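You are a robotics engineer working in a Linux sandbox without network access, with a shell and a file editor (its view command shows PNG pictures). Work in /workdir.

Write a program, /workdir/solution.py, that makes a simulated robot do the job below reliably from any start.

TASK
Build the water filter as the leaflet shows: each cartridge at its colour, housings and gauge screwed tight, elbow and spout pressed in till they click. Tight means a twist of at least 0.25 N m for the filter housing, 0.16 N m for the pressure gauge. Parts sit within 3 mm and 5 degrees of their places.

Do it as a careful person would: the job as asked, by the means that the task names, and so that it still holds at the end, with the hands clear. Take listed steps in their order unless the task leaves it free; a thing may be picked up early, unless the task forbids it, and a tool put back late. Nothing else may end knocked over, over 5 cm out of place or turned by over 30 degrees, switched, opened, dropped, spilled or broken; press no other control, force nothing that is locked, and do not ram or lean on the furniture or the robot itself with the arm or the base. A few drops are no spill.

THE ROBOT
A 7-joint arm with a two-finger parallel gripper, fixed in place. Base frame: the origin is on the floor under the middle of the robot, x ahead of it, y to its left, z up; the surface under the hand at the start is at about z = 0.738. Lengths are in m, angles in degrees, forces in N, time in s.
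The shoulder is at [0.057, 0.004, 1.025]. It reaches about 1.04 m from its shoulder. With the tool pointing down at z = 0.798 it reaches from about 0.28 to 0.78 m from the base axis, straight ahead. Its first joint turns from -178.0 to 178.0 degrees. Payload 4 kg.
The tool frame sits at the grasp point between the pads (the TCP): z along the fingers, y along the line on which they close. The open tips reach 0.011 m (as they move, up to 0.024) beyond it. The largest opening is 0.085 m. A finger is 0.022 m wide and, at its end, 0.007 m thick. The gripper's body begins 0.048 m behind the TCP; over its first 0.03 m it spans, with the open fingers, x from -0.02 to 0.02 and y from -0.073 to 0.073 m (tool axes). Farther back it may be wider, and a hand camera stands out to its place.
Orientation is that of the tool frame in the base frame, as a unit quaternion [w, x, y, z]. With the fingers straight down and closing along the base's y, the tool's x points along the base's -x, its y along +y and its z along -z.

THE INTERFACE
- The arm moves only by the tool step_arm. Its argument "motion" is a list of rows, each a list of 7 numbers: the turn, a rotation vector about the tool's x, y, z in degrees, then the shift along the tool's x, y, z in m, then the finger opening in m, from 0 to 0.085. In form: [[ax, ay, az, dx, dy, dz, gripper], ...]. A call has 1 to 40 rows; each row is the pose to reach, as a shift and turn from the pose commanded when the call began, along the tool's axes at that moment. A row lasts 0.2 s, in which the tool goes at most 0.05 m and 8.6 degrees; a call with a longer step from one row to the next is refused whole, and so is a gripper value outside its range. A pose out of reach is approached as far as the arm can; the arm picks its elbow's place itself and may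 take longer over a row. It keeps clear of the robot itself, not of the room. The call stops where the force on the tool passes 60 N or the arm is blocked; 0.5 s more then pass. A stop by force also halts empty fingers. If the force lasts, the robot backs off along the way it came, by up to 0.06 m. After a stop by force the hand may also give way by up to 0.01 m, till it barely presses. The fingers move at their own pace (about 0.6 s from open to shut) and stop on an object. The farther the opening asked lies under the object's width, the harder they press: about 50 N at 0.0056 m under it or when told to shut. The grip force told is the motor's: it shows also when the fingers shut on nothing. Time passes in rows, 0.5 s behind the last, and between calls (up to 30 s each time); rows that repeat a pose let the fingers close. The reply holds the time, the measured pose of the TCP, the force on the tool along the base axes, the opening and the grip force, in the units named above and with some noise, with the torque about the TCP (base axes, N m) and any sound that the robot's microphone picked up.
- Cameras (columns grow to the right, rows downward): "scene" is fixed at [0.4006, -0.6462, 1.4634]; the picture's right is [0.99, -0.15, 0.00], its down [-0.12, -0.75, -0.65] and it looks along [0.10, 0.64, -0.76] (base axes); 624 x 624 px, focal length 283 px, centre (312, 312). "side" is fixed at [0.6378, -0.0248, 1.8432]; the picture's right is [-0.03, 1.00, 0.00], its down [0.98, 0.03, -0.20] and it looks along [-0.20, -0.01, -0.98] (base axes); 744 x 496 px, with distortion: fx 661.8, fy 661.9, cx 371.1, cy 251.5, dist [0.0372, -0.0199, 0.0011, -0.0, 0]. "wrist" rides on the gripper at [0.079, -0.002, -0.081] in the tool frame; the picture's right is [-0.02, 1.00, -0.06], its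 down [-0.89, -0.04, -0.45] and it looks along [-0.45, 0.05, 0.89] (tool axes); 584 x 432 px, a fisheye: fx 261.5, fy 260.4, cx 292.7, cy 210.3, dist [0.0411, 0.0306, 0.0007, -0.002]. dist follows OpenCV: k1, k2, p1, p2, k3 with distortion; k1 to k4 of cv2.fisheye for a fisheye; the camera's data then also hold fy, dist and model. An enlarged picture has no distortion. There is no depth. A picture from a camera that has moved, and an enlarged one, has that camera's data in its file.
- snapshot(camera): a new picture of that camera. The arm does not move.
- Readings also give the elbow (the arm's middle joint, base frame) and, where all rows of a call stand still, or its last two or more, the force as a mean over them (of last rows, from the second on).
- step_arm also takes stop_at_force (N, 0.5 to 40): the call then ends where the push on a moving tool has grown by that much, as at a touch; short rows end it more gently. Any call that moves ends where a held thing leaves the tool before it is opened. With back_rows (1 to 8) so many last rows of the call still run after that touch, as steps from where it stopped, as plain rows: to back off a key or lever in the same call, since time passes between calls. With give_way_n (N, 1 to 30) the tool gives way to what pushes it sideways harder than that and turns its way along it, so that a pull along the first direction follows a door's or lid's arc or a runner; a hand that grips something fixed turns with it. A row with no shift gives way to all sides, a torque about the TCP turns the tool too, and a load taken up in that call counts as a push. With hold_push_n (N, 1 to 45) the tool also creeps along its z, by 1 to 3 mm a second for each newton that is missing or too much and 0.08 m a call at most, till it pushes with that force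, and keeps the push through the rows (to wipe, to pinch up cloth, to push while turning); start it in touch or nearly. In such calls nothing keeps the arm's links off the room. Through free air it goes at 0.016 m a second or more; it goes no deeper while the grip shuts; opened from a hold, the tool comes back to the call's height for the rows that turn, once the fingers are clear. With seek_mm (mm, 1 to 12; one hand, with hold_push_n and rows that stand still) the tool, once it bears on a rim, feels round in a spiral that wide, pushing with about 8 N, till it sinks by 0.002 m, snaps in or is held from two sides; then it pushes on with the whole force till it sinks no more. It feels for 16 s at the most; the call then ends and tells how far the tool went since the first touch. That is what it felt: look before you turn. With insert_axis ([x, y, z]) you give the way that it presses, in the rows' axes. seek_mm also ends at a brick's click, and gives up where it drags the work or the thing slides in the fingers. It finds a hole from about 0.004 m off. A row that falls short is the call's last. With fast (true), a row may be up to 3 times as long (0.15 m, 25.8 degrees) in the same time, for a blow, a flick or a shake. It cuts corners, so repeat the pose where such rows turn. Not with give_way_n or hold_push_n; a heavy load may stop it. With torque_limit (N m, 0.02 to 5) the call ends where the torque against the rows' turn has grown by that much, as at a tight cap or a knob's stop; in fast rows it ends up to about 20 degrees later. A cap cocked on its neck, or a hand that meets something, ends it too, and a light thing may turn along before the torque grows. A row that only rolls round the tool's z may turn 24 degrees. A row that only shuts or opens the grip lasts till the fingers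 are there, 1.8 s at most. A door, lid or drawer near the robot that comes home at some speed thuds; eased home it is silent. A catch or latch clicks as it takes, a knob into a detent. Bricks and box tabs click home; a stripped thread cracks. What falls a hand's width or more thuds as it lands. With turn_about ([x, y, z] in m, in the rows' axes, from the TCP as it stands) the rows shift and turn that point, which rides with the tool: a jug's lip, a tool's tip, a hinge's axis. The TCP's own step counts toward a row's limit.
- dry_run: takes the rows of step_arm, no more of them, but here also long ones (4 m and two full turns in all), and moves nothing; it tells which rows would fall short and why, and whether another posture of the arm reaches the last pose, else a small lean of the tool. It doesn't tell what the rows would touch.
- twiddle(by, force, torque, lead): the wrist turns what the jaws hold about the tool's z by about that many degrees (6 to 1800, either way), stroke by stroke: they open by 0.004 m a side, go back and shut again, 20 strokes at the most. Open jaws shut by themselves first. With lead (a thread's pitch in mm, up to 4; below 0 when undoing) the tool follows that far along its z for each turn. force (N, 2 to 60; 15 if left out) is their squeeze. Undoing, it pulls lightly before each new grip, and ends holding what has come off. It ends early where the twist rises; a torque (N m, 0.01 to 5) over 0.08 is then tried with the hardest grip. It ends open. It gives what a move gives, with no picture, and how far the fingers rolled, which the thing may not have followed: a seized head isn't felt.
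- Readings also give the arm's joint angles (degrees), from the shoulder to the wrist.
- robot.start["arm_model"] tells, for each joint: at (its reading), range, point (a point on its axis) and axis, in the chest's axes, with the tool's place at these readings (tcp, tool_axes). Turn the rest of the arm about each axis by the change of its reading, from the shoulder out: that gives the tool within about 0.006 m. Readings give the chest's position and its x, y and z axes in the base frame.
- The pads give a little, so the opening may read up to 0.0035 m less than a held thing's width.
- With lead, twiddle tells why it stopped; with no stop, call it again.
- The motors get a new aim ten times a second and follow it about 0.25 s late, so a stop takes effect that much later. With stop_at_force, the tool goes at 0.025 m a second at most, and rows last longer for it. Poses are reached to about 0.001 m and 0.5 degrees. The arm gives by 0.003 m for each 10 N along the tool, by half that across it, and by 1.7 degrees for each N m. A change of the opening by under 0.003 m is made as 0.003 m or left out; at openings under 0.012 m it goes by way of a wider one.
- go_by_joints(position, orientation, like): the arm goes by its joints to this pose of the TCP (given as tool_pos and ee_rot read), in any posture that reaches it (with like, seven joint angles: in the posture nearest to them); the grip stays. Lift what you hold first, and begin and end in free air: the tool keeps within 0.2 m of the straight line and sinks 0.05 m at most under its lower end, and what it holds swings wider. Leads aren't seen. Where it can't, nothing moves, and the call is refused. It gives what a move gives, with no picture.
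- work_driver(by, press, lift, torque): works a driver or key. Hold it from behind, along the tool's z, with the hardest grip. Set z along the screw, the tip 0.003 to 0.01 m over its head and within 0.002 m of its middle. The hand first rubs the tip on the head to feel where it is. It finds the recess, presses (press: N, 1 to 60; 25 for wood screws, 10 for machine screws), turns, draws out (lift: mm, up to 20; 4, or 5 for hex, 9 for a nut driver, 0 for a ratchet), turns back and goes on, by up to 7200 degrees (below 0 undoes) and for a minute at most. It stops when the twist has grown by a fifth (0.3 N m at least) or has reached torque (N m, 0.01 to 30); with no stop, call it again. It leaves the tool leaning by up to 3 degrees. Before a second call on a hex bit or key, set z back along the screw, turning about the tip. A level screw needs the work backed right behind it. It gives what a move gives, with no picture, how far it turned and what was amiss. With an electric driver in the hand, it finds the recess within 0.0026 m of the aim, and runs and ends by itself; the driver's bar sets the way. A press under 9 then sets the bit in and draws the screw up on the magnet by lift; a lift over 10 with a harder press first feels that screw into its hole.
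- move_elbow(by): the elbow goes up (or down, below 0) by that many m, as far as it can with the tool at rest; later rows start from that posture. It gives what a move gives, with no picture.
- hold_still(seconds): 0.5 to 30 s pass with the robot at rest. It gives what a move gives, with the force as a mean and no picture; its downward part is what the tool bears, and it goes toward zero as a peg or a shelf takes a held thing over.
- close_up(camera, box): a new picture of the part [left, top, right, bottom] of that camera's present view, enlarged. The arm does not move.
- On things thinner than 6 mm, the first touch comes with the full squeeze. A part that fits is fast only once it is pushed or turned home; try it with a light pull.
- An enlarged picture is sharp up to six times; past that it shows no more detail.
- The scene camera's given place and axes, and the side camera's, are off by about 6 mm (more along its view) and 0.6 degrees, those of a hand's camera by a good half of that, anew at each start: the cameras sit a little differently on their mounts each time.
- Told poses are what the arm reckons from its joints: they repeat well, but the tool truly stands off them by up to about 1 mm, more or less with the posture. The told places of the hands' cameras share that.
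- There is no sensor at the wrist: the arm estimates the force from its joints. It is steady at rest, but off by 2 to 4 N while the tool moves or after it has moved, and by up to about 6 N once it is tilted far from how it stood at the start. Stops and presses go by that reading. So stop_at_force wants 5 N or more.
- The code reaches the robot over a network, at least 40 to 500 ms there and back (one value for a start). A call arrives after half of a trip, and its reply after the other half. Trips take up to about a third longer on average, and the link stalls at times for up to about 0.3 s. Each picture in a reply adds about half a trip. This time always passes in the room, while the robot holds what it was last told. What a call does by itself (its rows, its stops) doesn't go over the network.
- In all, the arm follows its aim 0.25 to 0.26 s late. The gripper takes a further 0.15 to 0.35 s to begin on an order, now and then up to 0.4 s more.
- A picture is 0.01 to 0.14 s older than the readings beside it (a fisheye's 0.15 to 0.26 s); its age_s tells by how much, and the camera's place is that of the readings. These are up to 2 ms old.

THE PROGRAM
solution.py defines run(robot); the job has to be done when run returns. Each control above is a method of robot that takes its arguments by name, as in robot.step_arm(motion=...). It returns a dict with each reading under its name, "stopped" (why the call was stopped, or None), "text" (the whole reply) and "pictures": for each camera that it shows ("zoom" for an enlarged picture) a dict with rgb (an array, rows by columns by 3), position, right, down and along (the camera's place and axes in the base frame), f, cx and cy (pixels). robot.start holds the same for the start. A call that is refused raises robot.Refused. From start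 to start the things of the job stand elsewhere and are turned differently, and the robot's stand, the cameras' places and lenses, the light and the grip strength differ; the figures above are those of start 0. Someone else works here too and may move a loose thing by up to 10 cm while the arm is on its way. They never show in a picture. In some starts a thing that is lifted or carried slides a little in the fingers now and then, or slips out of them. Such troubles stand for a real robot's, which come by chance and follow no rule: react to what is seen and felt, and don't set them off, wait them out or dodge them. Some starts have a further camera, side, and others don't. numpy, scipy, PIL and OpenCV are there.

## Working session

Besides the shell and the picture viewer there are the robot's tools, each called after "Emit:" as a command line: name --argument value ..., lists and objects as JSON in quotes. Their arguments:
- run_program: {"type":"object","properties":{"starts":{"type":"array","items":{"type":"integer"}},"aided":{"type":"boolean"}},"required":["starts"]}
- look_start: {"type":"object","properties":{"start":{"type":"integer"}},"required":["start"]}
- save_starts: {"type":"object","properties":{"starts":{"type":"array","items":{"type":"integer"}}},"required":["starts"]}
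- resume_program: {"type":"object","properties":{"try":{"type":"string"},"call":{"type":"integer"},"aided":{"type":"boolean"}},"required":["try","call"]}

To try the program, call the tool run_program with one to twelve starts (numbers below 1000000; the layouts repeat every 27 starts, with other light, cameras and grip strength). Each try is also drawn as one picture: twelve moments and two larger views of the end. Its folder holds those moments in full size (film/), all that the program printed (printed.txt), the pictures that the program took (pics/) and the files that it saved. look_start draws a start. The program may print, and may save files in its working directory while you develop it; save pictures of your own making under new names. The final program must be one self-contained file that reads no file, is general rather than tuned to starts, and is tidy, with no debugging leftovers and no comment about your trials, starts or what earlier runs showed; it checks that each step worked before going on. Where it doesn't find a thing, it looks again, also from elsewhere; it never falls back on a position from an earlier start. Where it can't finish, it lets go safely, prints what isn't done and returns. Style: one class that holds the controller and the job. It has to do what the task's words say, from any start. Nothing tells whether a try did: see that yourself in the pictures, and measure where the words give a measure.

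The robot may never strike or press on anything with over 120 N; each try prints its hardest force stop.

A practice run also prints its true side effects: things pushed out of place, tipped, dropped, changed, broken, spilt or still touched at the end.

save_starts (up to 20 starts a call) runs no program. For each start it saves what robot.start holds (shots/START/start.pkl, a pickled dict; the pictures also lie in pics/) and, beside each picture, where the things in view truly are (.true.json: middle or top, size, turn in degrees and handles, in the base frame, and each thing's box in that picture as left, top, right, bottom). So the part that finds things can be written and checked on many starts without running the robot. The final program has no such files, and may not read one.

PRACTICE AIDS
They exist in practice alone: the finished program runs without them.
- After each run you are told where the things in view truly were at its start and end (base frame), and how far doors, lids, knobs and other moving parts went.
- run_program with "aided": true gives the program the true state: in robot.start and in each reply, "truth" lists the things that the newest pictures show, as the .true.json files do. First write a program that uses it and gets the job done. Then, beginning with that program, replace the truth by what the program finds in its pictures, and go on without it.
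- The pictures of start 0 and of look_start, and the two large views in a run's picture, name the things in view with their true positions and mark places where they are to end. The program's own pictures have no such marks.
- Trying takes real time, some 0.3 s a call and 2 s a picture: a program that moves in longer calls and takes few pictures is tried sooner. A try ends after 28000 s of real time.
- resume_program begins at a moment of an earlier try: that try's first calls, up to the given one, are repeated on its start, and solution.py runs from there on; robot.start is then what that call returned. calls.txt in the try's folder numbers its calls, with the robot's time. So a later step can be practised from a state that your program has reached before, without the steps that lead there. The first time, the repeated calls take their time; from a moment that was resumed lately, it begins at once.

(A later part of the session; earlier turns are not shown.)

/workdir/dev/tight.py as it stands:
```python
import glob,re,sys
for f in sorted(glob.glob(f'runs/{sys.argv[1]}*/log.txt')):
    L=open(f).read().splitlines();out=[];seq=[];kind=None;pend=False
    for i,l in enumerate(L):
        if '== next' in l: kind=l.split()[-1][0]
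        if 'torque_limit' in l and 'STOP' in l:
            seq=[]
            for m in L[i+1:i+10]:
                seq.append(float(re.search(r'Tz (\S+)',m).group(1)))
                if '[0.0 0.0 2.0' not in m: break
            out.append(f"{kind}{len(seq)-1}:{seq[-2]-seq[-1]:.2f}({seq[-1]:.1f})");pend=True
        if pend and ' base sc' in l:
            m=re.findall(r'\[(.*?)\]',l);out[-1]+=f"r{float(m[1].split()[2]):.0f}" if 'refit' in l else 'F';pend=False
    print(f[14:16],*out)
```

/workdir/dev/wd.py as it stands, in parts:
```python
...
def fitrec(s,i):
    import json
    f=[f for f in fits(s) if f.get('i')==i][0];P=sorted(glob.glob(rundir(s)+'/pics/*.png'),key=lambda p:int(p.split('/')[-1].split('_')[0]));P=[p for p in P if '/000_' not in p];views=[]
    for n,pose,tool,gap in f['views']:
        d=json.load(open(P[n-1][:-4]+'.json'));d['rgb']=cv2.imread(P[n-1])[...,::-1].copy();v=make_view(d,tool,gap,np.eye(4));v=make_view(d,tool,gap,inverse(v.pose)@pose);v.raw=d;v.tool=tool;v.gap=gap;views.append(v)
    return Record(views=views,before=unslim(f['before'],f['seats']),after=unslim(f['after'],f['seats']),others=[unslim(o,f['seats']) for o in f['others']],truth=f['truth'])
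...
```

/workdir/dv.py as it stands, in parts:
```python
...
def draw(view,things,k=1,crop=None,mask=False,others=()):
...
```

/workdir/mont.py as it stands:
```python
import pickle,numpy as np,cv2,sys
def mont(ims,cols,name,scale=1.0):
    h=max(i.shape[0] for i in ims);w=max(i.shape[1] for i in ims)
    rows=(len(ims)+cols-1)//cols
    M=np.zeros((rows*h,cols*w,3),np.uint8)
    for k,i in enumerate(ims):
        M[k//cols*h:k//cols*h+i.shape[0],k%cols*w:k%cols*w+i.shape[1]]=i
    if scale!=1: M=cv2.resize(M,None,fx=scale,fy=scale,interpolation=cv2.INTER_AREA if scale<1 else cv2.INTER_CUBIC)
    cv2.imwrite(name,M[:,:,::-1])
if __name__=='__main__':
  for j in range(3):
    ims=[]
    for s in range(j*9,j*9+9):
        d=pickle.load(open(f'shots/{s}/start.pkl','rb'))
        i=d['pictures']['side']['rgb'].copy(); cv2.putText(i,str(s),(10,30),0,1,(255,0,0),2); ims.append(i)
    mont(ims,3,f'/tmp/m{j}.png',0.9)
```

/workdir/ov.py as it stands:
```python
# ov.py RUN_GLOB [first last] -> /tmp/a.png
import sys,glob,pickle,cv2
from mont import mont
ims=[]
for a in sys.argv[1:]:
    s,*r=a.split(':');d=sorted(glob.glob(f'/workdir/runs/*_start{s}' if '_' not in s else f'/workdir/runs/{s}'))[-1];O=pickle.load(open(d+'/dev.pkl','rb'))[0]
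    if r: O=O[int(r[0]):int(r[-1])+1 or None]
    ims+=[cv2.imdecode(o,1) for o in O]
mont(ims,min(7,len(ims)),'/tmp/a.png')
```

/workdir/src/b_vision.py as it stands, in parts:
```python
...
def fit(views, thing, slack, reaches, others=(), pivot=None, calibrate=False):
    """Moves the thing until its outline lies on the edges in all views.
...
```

```bash
cd /workdir; ./ev 31 36 39 45 46 48 49 50 | cut -c1-190; python dev/tight.py 026
```

```text
#### 31
 313.5 SETBACK the ring slipped out of the fingers <  put hover travel swing note
 440.4 SETBACK the fingers met something on their way to the ring <  take reach_for
 573.6 SETBACK the fingers met something on their way to the ring <  take reach_for
 996.6 REFUSED  [ 11.4 25.9 0.0 96.0 -74.1 28.9 -49.9]
 999.4 REFUSED  [ 11.4 25.9 0.0 96.0 -74.1 28.9 -49.9]
1012.6 #60 load housing sc 0.44 moved [ 0.9 0.8 -0.2] [-1.2 0.4 -0.8] err [ 0.2 -1.8 0.1] tilt 1.2/1
1158.4 #68 FAILED housing sc 0.06 moved [0.0 0.0 0.0] [ 0.0 -0.0 -0.0] err [-59.4 3.1 0.6] tilt 90.9/91
1158.4 SETBACK the housing has moved <  take reach_for
1315.3 #73 HIDDEN base sc 0.00 moved [0.0 0.0 0.0] [ 0.0 0.0 -0.0] err [-0.5 0.7 0.7] tilt 0.1/0 yaw -66.4/-66.0
1491.1 #84 HIDDEN base sc 0.00 moved [0.0 0.0 0.0] [-0.0 -0.0 -0.0] err [-0.7 0.4 0.7] tilt 0.1/0 yaw -66.4/-66.0
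1888.8 REFUSED  [ 42.4 45.6 0.0 80.1 -89.9 -37.2 24.8]
2198.8 end cpu 285
#### 36
 435.5 REFUSED  [38.3 22.3 0.0 92.7 46.5 75.3 68.3]
 435.5 REFUSED  [ 29.6 43.7 1.9 70.5 -0.3 55.1 -24.5]
 677.0 REFUSED  [ 55.5 27.9 -0.0 114.9 -92.9 -73.4 38.8]
1519.2 end cpu 140
#### 39
 769.6 REFUSED  [-37.8 30.3 0.0 100.0 73.7 -30.4 -17.2]
1132.8 #93 FAILED base sc 0.21 moved [0.0 0.0 0.0] [0.0 0.0 0.0] err [-0.2 0.1 1.0] tilt 0.0/0 yaw -81.3/-81.0
1178.8 #94 FAILED base sc 0.26 moved [0.0 0.0 0.0] [ 0.0 -0.0 -0.0] err [ 0.1 -0.3 1.0] tilt 0.1/0 yaw -81.2/-81.0
1425.1 end cpu 168
#### 45
 494.8 #47 FAILED housing sc 0.11 moved [0.0 0.0 0.0] [-0.0 0.0 -0.0] err [-17.8 -26.2 0.9] tilt 90.5/91
 494.8 SETBACK the housing has moved <  take reach_for
 645.5 #52 FAILED base sc 0.47 moved [0.0 0.0 0.0] [-0.0 0.0 0.0] err [-0.0 -0.6 0.6] tilt 0.1/0 yaw 7.8/8.0
 830.8 REFUSED  [ -4.3 22.5 -0.0 101.7 77.3 -34.9 -24.9]
1007.9 REFUSED  [ 63.3 4.4 12.5 135.1 -144.0 -112.0 -5.8]
1020.9 REFUSED  [ 63.3 4.4 12.5 135.1 -144.0 -112.0 -5.8]
1020.9 REFUSED  [ 63.5 19.2 11.0 135.8 -136.8 -97.8 -8.9]
1020.9 SETBACK a move was refused: it found no way there; nothing moved < swing f call _answer swing f call _answer swing f call _answer  put hover travel swing swing swing
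1030.6 REFUSED  [ 21.6 35.8 0.0 79.3 -41.4 34.4 0.9]
1030.6 REFUSED  [ 27.4 32.5 -0.1 88.0 -55.8 11.4 1.2]
1362.8 REFUSED  [-24.9 48.8 -0.0 73.6 61.7 20.7 -3.4]
1366.3 REFUSED  [-24.9 48.8 -0.0 73.6 61.7 20.7 -3.4]
1429.6 REFUSED  [ -9.1 27.2 -0.0 97.6 30.7 43.9 -69.1]
1429.6 REFUSED  [ -9.1 27.2 0.1 105.6 59.7 20.5 -71.4]
1432.0 REFUSED  [ -9.1 27.2 0.1 105.6 59.7 20.5 -71.4]
1432.0 SETBACK a move was refused: it found no way there; nothing moved < swing f call _answer swing f call _answer swing f call _answer  put hover travel swing swing swing
1433.5 REFUSED  [ -2.4 29.2 -0.1 96.3 48.3 34.1 -38.0]
1433.5 REFUSED  [ -4.9 28.5 -0.1 102.9 65.2 19.6 -51.3]
1534.5 ODD gauge [552.0 39.6 779.7] 0.15 7s
2110.1 end cpu 280
#### 46
 441.6 REFUSED  [ 27.1 23.4 -0.0 105.0 -22.3 37.3 77.0]
 441.6 REFUSED  [ 19.1 22.7 -1.1 111.8 -50.5 20.2 79.9]
 588.2 REFUSED  [-10.8 32.0 0.0 100.0 72.6 -38.6 -26.1]
 743.6 REFUSED  [-20.4 12.0 0.0 100.0 72.3 -36.6 -13.5]
 755.2 #71 HIDDEN base sc 0.00 moved [0.0 0.0 0.0] [-0.0 -0.0 -0.0] err [-0.0 -0.4 1.5] tilt 0.1/0 yaw -170.8/-171.0
1331.4 end cpu 153
#### 48
 508.7 REFUSED  [ 33.0 37.0 -0.0 75.1 28.3 104.0 38.5]
 670.7 REFUSED  [-43.5 33.3 -0.0 101.8 -59.8 97.0 -38.8]
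 835.3 REFUSED  [ 9.3 33.3 -0.7 98.0 84.6 35.7 -0.8]
 835.3 REFUSED  [ -8.6 35.9 -0.9 102.3 97.1 11.7 -20.3]
1241.1 #95 FAILED base sc 0.22 moved [0.0 0.0 0.0] [-0.0 -0.0 0.0] err [0.3 0.5 1.5] tilt 0.0/0 yaw 103.7/104.0
1257.2 REFUSED  [-35.9 56.1 0.0 92.7 -58.3 73.7 -29.9]
1264.5 #96 FAILED base sc 0.29 moved [0.0 0.0 0.0] [ 0.0 -0.0 0.0] err [-0.5 -0.7 1.1] tilt 0.0/0 yaw 103.7/104.0
1286.4 ODD elbow [566.9 -27.0 795.3] 0.04 7s
1286.4 #98 NOTFOUND elbow sc 0.14 moved [0.0 0.0 0.0] [-0.0 0.0 -0.0] err [-106.1 -45.0 56.3] tilt 0.6/90 yaw 171.5/-108.0
1286.4 SETBACK the elbow isn't where it was seen <  put examine examine
1403.9 SETBACK the fingers met something on their way to the elbow <  take reach_for
1528.9 #107 FAILED base sc 0.34 moved [0.0 0.0 0.0] [ 0.0 -0.0 0.0] err [-0.4 -1.3 1.2] tilt 0.2/0 yaw 103.6/104.0
1549.0 REFUSED  [-36.1 56.3 -0.0 93.0 -58.7 73.6 -29.2]
1557.2 #108 FAILED base sc 0.33 moved [0.0 0.0 0.0] [ 0.0 -0.0 0.0] err [-0.6 -1.1 0.5] tilt 0.3/0 yaw 103.5/104.0
1616.3 ODD elbow [558.6 -36.3 797.3] 0.04 7s
1673.3 SETBACK the elbow didn't click <  press
1980.9 end cpu 265
#### 49
 417.3 REFUSED  [ 9.3 50.0 0.0 56.5 15.0 77.5 72.0]
 417.3 REFUSED  [ 10.1 57.4 2.2 35.2 1.9 81.4 -39.6]
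 493.1 SETBACK the cartridge slipped out of the fingers <  put hover travel swing note
 714.5 REFUSED  [ 25.6 34.5 -0.0 83.7 -19.6 35.1 56.6]
 714.5 REFUSED  [ 24.8 31.9 0.0 93.2 -42.0 12.1 51.7]
 730.9 #54 load housing sc 0.46 moved [ 1.1 -2.0 0.7] [0.1 2.4 0.7] err [0.4 3.7 0.0] tilt 2.3/2
 884.9 REFUSED  [-2.7 30.5 -0.0 97.1 67.5 26.9 10.8]
 887.6 REFUSED  [-2.7 30.5 -0.0 97.1 67.5 26.9 10.8]
1057.9 REFUSED  [-26.0 33.8 -0.0 117.2 72.2 -63.2 -28.5]
1068.6 #75 HIDDEN base sc 0.25 moved [0.0 0.0 0.0] [-0.0 0.0 -0.0] err [0.2 1.4 0.4] tilt 0.0/0 yaw -54.3/-54.0
1572.4 #103 FAILED base sc 0.17 moved [0.0 0.0 0.0] [-0.0 0.0 -0.0] err [0.3 0.8 0.2] tilt 0.0/0 yaw -54.4/-54.0
1599.3 #104 FAILED base sc 0.22 moved [0.0 0.0 0.0] [-0.0 0.0 -0.0] err [0.8 1.1 0.1] tilt 0.0/0 yaw -54.4/-54.0
1884.2 end cpu 187
#### 50
 475.4 SETBACK the fingers met something on their way to the housing <  take reach_for
 738.4 REFUSED  [ 3.1 38.3 -0.0 90.6 71.5 21.3 9.4]
 740.3 REFUSED  [ 3.1 38.3 -0.0 90.6 71.5 21.3 9.4]
 884.8 REFUSED  [-45.1 26.2 0.0 110.4 24.7 27.5 -56.6]
 887.1 REFUSED  [-45.1 26.2 0.0 110.4 24.7 27.5 -56.6]
 887.1 REFUSED  [-46.7 25.8 0.1 114.9 44.7 14.6 -56.3]
 887.1 SETBACK a move was refused: it found no way there; nothing moved < swing f call _answer swing f call _answer swing f call _answer  put hover travel swing swing swing
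 888.4 REFUSED  [-11.9 39.2 0.2 73.9 71.6 47.3 19.9]
 888.4 REFUSED  [-25.1 34.3 0.3 91.1 75.1 27.5 -6.6]
 888.4 REFUSED  [-33.8 31.0 0.3 102.4 77.4 14.6 -23.9]
 888.4 SETBACK a move was refused: it found no way there; nothing moved < swing f call _answer swing f call _answer swing f call _answer f put hover travel swing swing swing
 888.4 REFUSED  [-18.9 40.8 0.2 73.2 40.9 44.0 -27.9]
 888.4 REFUSED  [-29.7 35.3 0.3 90.7 55.1 25.3 -37.7]
1339.3 SETBACK the fingers met something on their way to the elbow <  take reach_for
1454.3 REFUSED  [ 30.1 32.0 0.0 100.0 -71.2 -39.8 18.7]
1465.9 #105 FAILED base sc 0.22 moved [0.0 0.0 0.0] [0.0 0.0 0.0] err [-0.6 1.5 -1.4] tilt 0.1/0 yaw -88.5/-89.0
1472.2 REFUSED  [ 46.4 25.9 -0.0 88.7 -24.9 29.8 2.2]
1499.2 REFUSED  [ 33.5 38.5 0.7 98.5 -70.8 -40.3 13.7]
1511.8 #106 FAILED base sc 0.19 moved [0.0 0.0 0.0] [ 0.0 0.0 -0.0] err [-0.5 1.2 -1.7] tilt 0.1/0 yaw -88.6/-89.0
1728.7 end cpu 266Traceback (most recent call last):
  File "/workdir/dev/tight.py", line 11, in <module>
    out.append(f"{kind}{len(seq)-1}:{seq[-2]-seq[-1]:.2f}({seq[-1]:.1f})");pend=True
                                     ~~~^^^^
IndexError: list index out of range
```

```bash
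cd /workdir && sed -i "s/\[0.0 0.0 2.0/[0.0 0.0 1.5/; s/i+10/i+13/" dev/tight.py; python dev/tight.py 026; cat > /tmp/t1.py <<'E'
exec(open('/workdir/dev/wd.py').read())
ims=[]
for s,i in ((39,93),(45,52),(48,95),(48,107),(49,103),(50,105)):
    r=fitrec(s,i);x=fit(r.views,r.before,(4, 4, 0.7, 0.1, 0.1, 2), (10, 7, 5, 3, 2, 1.5, 1),r.others)
    print(s,i,round(x.score,2),(x.pose-r.before.pose)[:3,3]*1e3,[(mat,int((m.materials==mat).sum())) for m in x.matches for mat in set(m.materials)])
    ims.append(draw(r.views[0],[x],others=r.others,k=.9))
mont(ims,3,'/tmp/a.png')
E
./py /tmp/t1.py | sed 's/np.str_//g'
```

```text
31 h1:0.79(-0.0)r0 h2:0.84(-0.0)r0 h2:0.87(-0.1)r-0 g2:0.83(-0.1)r-0
36 h2:0.76(0.2)r-0 h3:0.87(0.1)r-1 h8:0.46(0.1)r-0 g1:0.31(0.1)r0
39 h2:0.61(0.3)r0 h2:1.15(0.1)r0 h2:0.68(0.2)r-0 g1:0.50(-0.0)r0
45 h1:0.59(0.1)r0 h4:0.58(0.0)r-0 h7:0.57(0.0)r-0 g4:0.63(-0.1)r-0
46 h2:0.72(-0.1)r0 h10:0.69(-0.0)r-1 h1:0.62(0.0)r0 g3:0.57(-0.0)r-0
48 h2:0.67(-0.1)r0 h2:0.55(0.1)r0 h5:0.92(0.0)r0 g3:0.34(0.1)r0
49 h1:0.54(0.2)r0 h8:0.90(0.1)r-4 h4:0.64(0.1)r-0 g10:0.02(0.2) g1:0.36(0.2)r-0
50 h2:0.91(-0.0)r-0 h2:1.05(0.0)r0 h1:0.65(0.1)r0 g2:0.94(-0.0)r0
39 93 0.42 [ 0.6872  1.9666 -0.0408] [(('plate'), 146), (('brass'), 14), (('blue'), 53)]
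45 52 0.52 [-0.0993 -0.115  -0.2476] [(('plate'), 23), (('hole'), 60)]
48 95 0.43 [ 0.5702 -1.8136 -0.1795] [(('plate'), 146), (('brass'), 13), (('blue'), 25)]
48 107 0.43 [ 0.9008  0.5921 -0.1289] [(('plate'), 146), (('brass'), 13), (('blue'), 25)]
49 103 0.47 [-1.4593  0.65   -0.4879] [(('plate'), 151), (('brass'), 17), (('blue'), 54)]
50 105 0.55 [ 0.856  -2.1051  0.2992] [(('hole'), 28), (('brass'), 13), (('label'), 16), (('blue'), 35), (('plate'), 67)]
```

View /tmp/a.png

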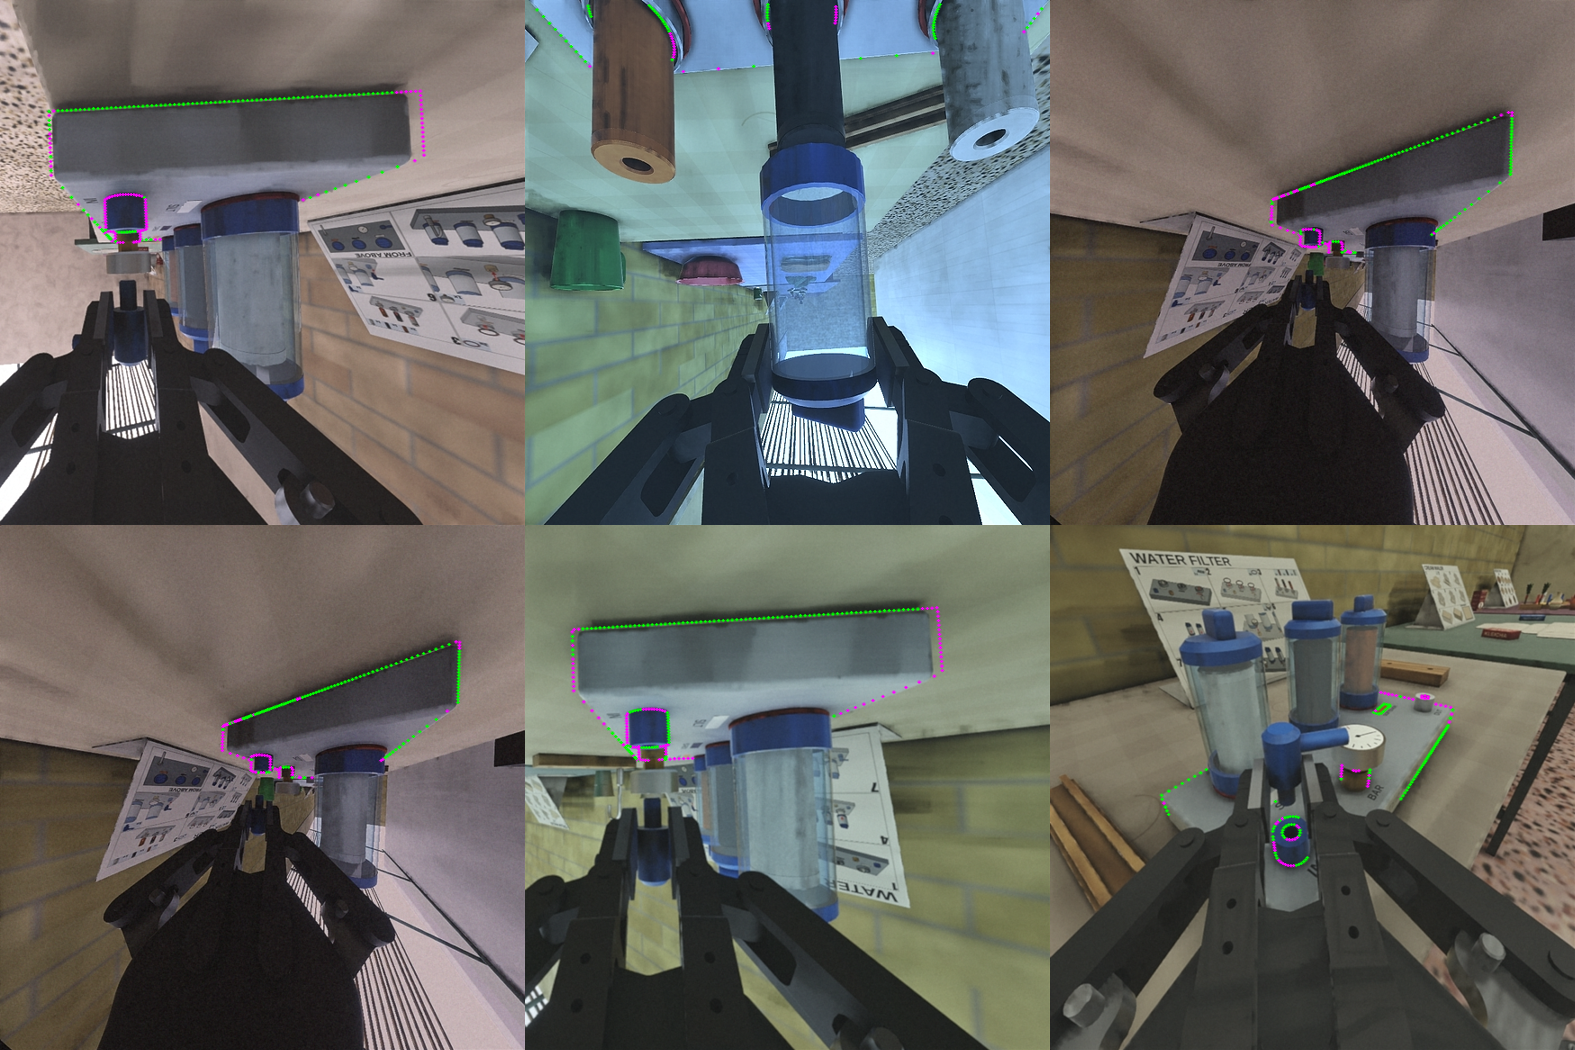

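```bash
cd /workdir && ./lg 48 1225 1243 | grep -v go_b | cut -c1-170; ./lg 48 1262 1280 | cut -c1-170;  ./lg 48 1385 1404 | grep -v go_b| cut -c1-170; ./lg 48 1500 1675 | grep -v go_b | cut -c1-170; ./py ov.py 48:91:118
```

```text
1225.8 .step [0.0 0.0 0.0 0.0 0.0 0.0 0.0] p [ 500.3 -352.2 759.7] F [ 2.1 -0.1 0.9] Tz -0.09 g 17.2 
1227.5 .step [ -0.0 0.0 0.1 17.0 0.2 -30.5 0.0] p [ 500.8 -352.0 794.5] F [ 1.9 -1.1 -2.2] Tz -0.22 g 17.2 
1228.7 #94 load elbow sc 0.84 moved [-1.2 -0.2 0.1] [-0.3 -0.5 -0.0] err [-1.1 1.5 -0.4] tilt 88.9/90 yaw -177.3/-178.0
1241.1 #95 FAILED base sc 0.22 moved [0.0 0.0 0.0] [-0.0 -0.0 0.0] err [0.3 0.5 1.5] tilt 0.0/0 yaw 103.7/104.0
1263.3 .go_b [-36 56 -1 92 -57 73 -30] p [551.9 -44.1 835.1] F [2.4 2.6 0.7] Tz 0.63 g 17.2 
1264.5 #96 FAILED base sc 0.29 moved [0.0 0.0 0.0] [ 0.0 -0.0 0.0] err [-0.5 -0.7 1.1] tilt 0.0/0 yaw 103.7/104.0
1266.0 #97 load elbow sc 0.80 moved [ 0.3 -0.3 0.6] [-0.4 0.4 0.1] err [-2.6 0.9 0.1] tilt 0.8/1 yaw 171.8/172.0
1267.1 .step [-0.2 0.5 0.3 0.2 0.3 0.4 0.0] p [551.8 -44.0 834.9] F [2.5 2.3 0.2] Tz 0.63 g 17.2 
1270.4 .step [ 0.0 0.0 -0.0 27.0 0.2 16.0 0.0] {'saf': 8} p [551.3 -43.7 808.0] F [1.6 4.2 1.0] Tz 0.33 g 17.2 STOP stopped in row 12: the force on the tool changed by as
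1271.2 .step [ 0.2 0.5 0.2 -0.4 0.0 -0.1 0.0] p [551.2 -43.6 808.4] F [1.2 4.7 0.1] Tz 0.31 g 17.2 
1272.5 .step [ 0.0 0.0 0.0 0.0 0.0 0.0 27.2] p [551.2 -43.6 808.4] F [ 1.2 4.7 -0.4] Tz 0.3 g 26.8 
1274.1 .step [ 0.0 0.0 -0.0 -0.0 0.0 -45.0 27.2] p [539.9 -80.6 831.8] F [ 1.8 4.1 -1.5] Tz 0.32 g 26.8 
1275.7 .go_b [-39 45 1 89 -53 82 -39] p [538.1 -81.1 931.9] F [ 2.1 2.5 -1.5] Tz 0.25 g 26.8 
1279.3 .go_b [-15 29 -1 83 -11 72 14] p [532.2 -56.0 964.0] F [ 0.9 1.1 -1.1] Tz 0.14 g 26.8 
1389.7 #100 exam elbow sc 0.77 moved [-0.1 0.1 -0.2] [-0.1 -0.4 -0.1] err [-0.7 -1.2 0.7] tilt 89.8/90 yaw -108.1/-108.0
1389.7 plan elbow 45 4.7 ((5, 180), 45) 1.5s
1393.2 .step [ 0.0 0.0 0.0 0.0 0.0 0.0 31.0] p [638.0 58.2 906.0] F [ 1.4 -1.6 -1.9] Tz 0.06 g 30.8 
1401.7 #102 refit elbow sc 0.86 moved [-0.4 1.6 -0.1] [0.0 0.3 0.0] err [-1.1 0.5 0.6] tilt 89.8/90 yaw -107.7/-108.0
1402.8 .step [ 0.2 0.0 -0.2 -0.6 -1.2 4.5 31.0] p [636.0 18.7 786.8] F [1.0 2.8 2.5] Tz -0.03 g 30.8 
1403.9 .step [ 0.0 -0.0 0.0 0.0 -0.0 40.0 31.0] {'saf': 8} p [636.3 18.4 786.6] F [0.9 1.1 1.4] Tz -0.08 g 30.8 STOP stopped in row 2: the force on the tool changed by as
1403.9 SETBACK RuntimeError: the fingers met something on their way to the elbow < f mount_next mount_next take reach_for
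1500.0 .step [ 0.0 0.0 0.0 0.0 0.0 0.0 31.0] p [638.0 58.1 906.8] F [ 0.2 0.1 -1.4] Tz 0.1 g 30.8 
1506.3 #105 refit elbow sc 0.89 moved [-0.6 1.4 0.0] [0.0 0.4 0.0] err [-1.4 0.2 -0.0] tilt 89.7/90 yaw -107.8/-108.0
1507.5 .step [ 0.2 -0.0 -0.3 -0.7 -1.0 4.6 31.0] p [646.7 14.6 793.5] F [0.3 0.8 0.2] Tz -0.01 g 30.8 
1510.7 .step [-0.0 0.0 -0.0 -0.0 0.0 40.0 31.0] {'saf': 8} p [665.1 8.8 759.1] F [0.4 2.7 0.5] Tz 0.06 g 30.8 
1512.0 .step [0.0 0.0 0.0 0.0 0.0 0.0 0.0] p [665.2 8.7 759.5] F [0.5 2.6 0.8] Tz 0.04 g 17.2 
1513.6 .step [ -0.1 0.2 -0.1 17.3 -0.2 -30.1 0.0] p [665.3 8.2 795.2] F [ 0.1 2.0 -2.0] Tz -0.11 g 17.2 
1514.8 #106 load elbow sc 0.82 moved [-0.5 -1.0 0.8] [-0.2 -0.7 -0.2] err [-1.5 1.0 0.3] tilt 89.8/90 yaw -108.4/-109.0
1528.9 #107 FAILED base sc 0.34 moved [0.0 0.0 0.0] [ 0.0 -0.0 0.0] err [-0.4 -1.3 1.2] tilt 0.2/0 yaw 103.6/104.0
1557.2 #108 FAILED base sc 0.33 moved [0.0 0.0 0.0] [ 0.0 -0.0 0.0] err [-0.6 -1.1 0.5] tilt 0.3/0 yaw 103.5/104.0
1558.6 #109 load elbow sc 0.81 moved [ 0.1 0.0 -0.2] [0.3 0.2 0.1] err [-2.4 1.3 -0.3] tilt 0.3/0 yaw 172.1/171.0
1559.8 .step [-0.1 -0.3 0.2 -0.1 0.1 -0.1 0.0] p [551.1 -44.0 833.9] F [ 2.0 2.5 -0.9] Tz 0.56 g 17.2 
1562.9 .step [-0.0 -0.0 0.0 27.5 0.3 15.6 0.0] {'saf': 8} p [551.3 -43.8 807.9] F [2.7 3.3 0.2] Tz 0.66 g 17.2 STOP stopped in row 12: the force on the tool changed by as
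1563.8 .step [ 0.0 0.1 0.3 -0.2 0.4 -0.5 0.0] p [551.4 -43.9 807.9] F [ 2.9 2.7 -0.2] Tz 0.54 g 17.2 
1565.0 .step [ 0.0 0.0 0.0 0.0 0.0 0.0 27.2] p [551.1 -43.7 807.9] F [ 2.8 2.4 -0.9] Tz 0.5 g 26.8 
1566.7 .step [ 0.0 -0.0 0.0 0.0 0.0 -45.0 27.2] p [539.2 -81.4 830.3] F [ 2.4 5.4 -0.8] Tz 0.43 g 26.8 
1579.0 #110 exam elbow sc 0.61 moved [5.2 6.4 1.3] [ 0.5 -1.9 1.7] err [ 2.2 0.7 -2.2] tilt 1.9/16 yaw 173.5/173.0
1582.7 #112 refit base sc 0.78 moved [0.3 0.5 0.3] [-0.0 -0.0 0.2] err [-0.3 -0.6 0.9] tilt 0.3/0 yaw 103.8/104.0
1582.7 twist elbow [-69.7 290.3] -70 cost 0.6 (2, 0) [-2 37 0 88 0 56 17] 2.6s
1587.0 .step [ 0.0 0.0 0.0 0.0 0.0 0.0 31.0] p [500.2 31.1 944.6] F [1.7 0.3 0.8] Tz 0.17 g 30.8 
1593.0 #113 refit elbow sc 0.68 moved [-2.9 0.6 0.2] [-0.0 -0.0 -0.8] err [-0.7 1.3 -2.0] tilt 1.9/16 yaw 172.7/173.0
1594.1 .step [ 0.0 0.0 0.8 -2.5 -1.5 4.9 31.0] p [556.1 -19.8 862.0] F [2.6 0.4 0.0] Tz 0.17 g 30.8 
1597.4 .step [-0.0 -0.0 -0.0 0.0 0.0 40.0 31.0] {'saf': 8} p [555.7 -19.9 822.6] F [ 0.9 0.1 -0.2] Tz 0.31 g 30.8 
1598.8 .step [0.0 0.0 0.0 0.0 0.0 0.0 0.0] p [556.1 -23.9 823.8] F [ 1.4 -2.9 0.3] Tz 0.12 g 17.5 
1600.1 .step [ 0.2 2.1 22.4 -4.3 3.7 -0.7 0.0] p [554.4 -24.3 823.1] F [ 6.1 2.1 -0.4] Tz -0.08 g 17.5 
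1601.4 .step [ 0.0 -0.4 23.3 -2.0 -0.7 -0.3 0.0] p [553.2 -24.2 825.6] F [ 5.8 -1.5 1.4] Tz 0.09 g 17.5 
1602.7 .step [-0.1 0.1 23.0 -0.7 -1.9 2.3 0.0] p [553.4 -23.7 825.6] F [ 3.0 -3.6 6.0] Tz 0.28 g 17.5 
1603.6 .step [-0.2 0.4 0.0 1.1 1.0 -2.3 0.0] p [553.3 -23.7 825.6] F [ 5.3 -1.6 1.5] Tz 0.29 g 17.5 
1605.1 .step [ 0.0 0.0 0.0 0.0 0.0 0.0 27.5] p [553.1 -23.7 825.6] F [ 1.1 -0.5 -0.6] Tz 0.23 g 27.9 
1606.8 .step [ 0.0 -0.0 0.0 0.0 0.0 -45.0 27.5] p [550.4 -23.3 868.8] F [ 0.3 2.5 -3.9] Tz -0.13 g 27.9 
1616.3 ODD elbow [558.6 -36.3 797.3] 0.04 7s
1616.3 #114 exam elbow sc 0.74 moved [ 1.6 -4.4 -1.5] [ 6.1 -17.4 0.4] err [-1.8 -0.7 -1.2] tilt 18.5/18 yaw 103.3/104.0
1628.9 #116 refit base sc 0.81 moved [-1.5 -0.5 -0.3] [ 0.0 0.0 -0.1] err [-1.8 -1.1 0.6] tilt 0.3/0 yaw 103.7/104.0
1628.9 twist elbow [ 0.5 -359.5] 0 cost 0.3 (3, 0) [ -6 36 0 88 -4 55 -45] 3.7s
1634.5 .step [ 0.0 0.0 0.0 0.0 0.0 0.0 31.0] p [485.9 -74.8 951.2] F [ 1.3 4.3 -2.2] Tz 0.15 g 30.8 
1640.5 #117 refit elbow sc 0.85 moved [-0.8 1.3 0.2] [0.1 0.0 0.4] err [-2.6 0.5 -1.0] tilt 18.5/18 yaw 103.7/104.0
1641.7 .step [-0.0 -0.0 -0.4 -1.5 -0.1 4.9 31.0] p [557.5 -31.4 866.0] F [ 1.3 -0.2 -0.6] Tz 0.33 g 30.8 
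1645.0 .step [ 0.0 -0.0 -0.0 -0.0 0.0 40.0 31.0] {'saf': 8} p [557.6 -29.8 826.2] F [0.7 2.1 2.3] Tz 0.37 g 30.8 
1646.2 .step [0.0 0.0 0.0 0.0 0.0 0.0 0.0] p [557.8 -29.7 826.3] F [1.3 2.1 2.3] Tz 0.44 g 17.5 
1647.5 .step [ -1.0 18.4 0.7 -12.5 -0.3 -0.2 0.0] p [551.1 -21.2 827.2] F [ 6.0 -2.1 -1.1] Tz 0.6 g 17.5 
1649.5 .step [ 0.0 0.0 0.0 -0.5 0.0 1.9 0.0] p [551.0 -21.3 827.5] F [ 5.7 -1.6 1.8] Tz 0.42 g 17.5 
1650.3 .step [ 0.0 0.0 0.0 -0.4 -0.0 2.0 0.0] p [551.0 -21.3 827.4] F [ 4.4 -1.6 6.1] Tz 0.47 g 17.5 
1651.2 .step [ 0.0 0.0 0.0 -0.5 0.1 1.9 0.0] p [551.0 -21.3 827.3] F [ 3.4 -1.5 9.4] Tz 0.44 g 17.5 
1652.1 .step [ 0.0 0.0 0.0 -0.6 0.1 1.9 0.0] p [551.2 -21.3 826.2] F [ 3.7 -1.9 9.2] Tz 0.66 g 17.5 
1653.0 .step [ 0.0 0.0 0.0 -0.5 0.1 1.9 0.0] p [551.5 -21.3 825.4] F [ 3.1 -0.7 13.4] Tz 0.6 g 17.5 
1653.8 .step [ 0.0 0.0 0.0 -0.6 0.1 1.9 0.0] p [551.6 -21.3 823.9] F [ 3.5 0.1 15.7] Tz 0.39 g 17.5 
1654.7 .step [ 0.0 0.0 0.0 -0.7 0.0 1.9 0.0] p [551.7 -21.3 823.9] F [ 3.4 -0.9 20.5] Tz -0.03 g 17.5 
1655.6 .step [ 0.0 0.0 0.0 -0.6 0.1 1.9 0.0] p [551.8 -21.3 823.8] F [ 1.9 -2.8 19.4] Tz 1.39 g 17.5 
1656.5 .step [ 0.0 0.0 0.0 -0.5 0.3 1.9 0.0] p [551.9 -21.4 823.7] F [ 0.8 -2.6 25.5] Tz 1.12 g 17.5 
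1657.3 .step [ 0.0 0.0 0.0 -0.6 0.4 1.9 0.0] p [551.9 -21.5 823.7] F [ 2.8 -0.9 26.4] Tz 0.54 g 17.5 
1658.2 .step [ 0.0 0.0 0.0 -0.6 0.2 1.9 0.0] p [552.0 -21.6 823.5] F [ 0.7 -2.8 32.2] Tz 0.5 g 17.5 
1659.0 .step [ 0.0 0.0 0.0 -0.6 0.4 1.9 0.0] p [552.0 -21.7 823.4] F [ 0.5 -3.2 31.9] Tz 1.18 g 17.5 
1659.9 .step [ 0.0 0.0 0.0 -0.6 0.5 1.9 0.0] p [552.2 -22.0 823.2] F [ 0.1 -1.1 40.5] Tz 0.11 g 17.5 
1660.7 .step [ 0.0 0.0 0.0 -0.8 0.4 1.9 0.0] p [552.2 -22.2 822.9] F [-1.5 -3.7 38.8] Tz 1.31 g 17.5 
1661.6 .step [ 0.0 0.0 0.0 -0.7 0.7 1.9 0.0] p [552.4 -22.3 822.3] F [ 1.7 -2.6 45.4] Tz 0.34 g 17.5 
1662.5 .step [ 0.0 0.0 0.0 -0.4 0.3 1.1 0.0] p [552.5 -22.5 821.8] F [ 1.1 -2.1 45.3] Tz 0.01 g 17.5 
1663.3 .step [ 0.0 0.0 0.0 -0.4 0.4 1.1 0.0] p [552.6 -23.0 821.6] F [ 1.1 -2.2 47.1] Tz 0.87 g 17.5 
1664.2 .step [ 0.0 0.0 0.0 -0.4 0.4 1.1 0.0] p [552.7 -23.2 821.1] F [ 1.0 -3.4 48.4] Tz 0.71 g 17.5 
1665.0 .step [ 0.0 0.0 0.0 -0.4 0.5 1.1 0.0] p [552.7 -23.2 820.8] F [ 4.1 -0.5 45.2] Tz 0.27 g 17.5 
1665.9 .step [ 0.0 0.0 0.0 -0.4 0.0 1.1 0.0] p [552.8 -23.4 820.3] F [-0.6 -4.2 50.5] Tz 1.18 g 17.5 
1666.7 .step [ 0.0 0.0 0.0 -0.4 0.6 1.1 0.0] p [552.8 -23.8 819.6] F [ 1.0 -2.8 51.4] Tz 0.73 g 17.5 
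1667.6 .step [ 0.0 0.0 0.0 -0.4 0.4 1.1 0.0] p [552.7 -23.8 819.5] F [ 1.5 -2.5 53.0] Tz 1.08 g 17.5 
1668.5 .step [ 0.0 0.0 0.0 -0.4 0.4 1.1 0.0] p [552.7 -23.9 819.4] F [ 1.6 -2.5 53.5] Tz 0.68 g 17.5 
1669.3 .step [ 0.0 0.0 0.0 -0.4 0.3 1.1 0.0] p [552.6 -23.9 819.4] F [ 1.4 -2.8 55.7] Tz 0.75 g 17.5 
1670.4 .step [ 0.0 0.4 -0.5 13.5 -6.4 -30.7 0.0] p [551.8 -24.3 819.4] F [ 4.5 -1.6 -0.6] Tz 0.49 g 17.5 
1671.6 .step [ 0.0 0.0 0.0 0.0 0.0 0.0 27.5] p [552.8 -24.9 820.7] F [ 4.7 -1.6 -1.4] Tz 0.11 g 27.6 
1673.3 .step [ -0.0 -0.0 -0.0 0.0 0.0 -45.0 27.5] p [544.4 -12.4 863.0] F [ 0.8 0.4 -2.5] Tz -0.04 g 27.9 
1673.3 SETBACK RuntimeError: the elbow didn't click < f mount_next mount_next press
```

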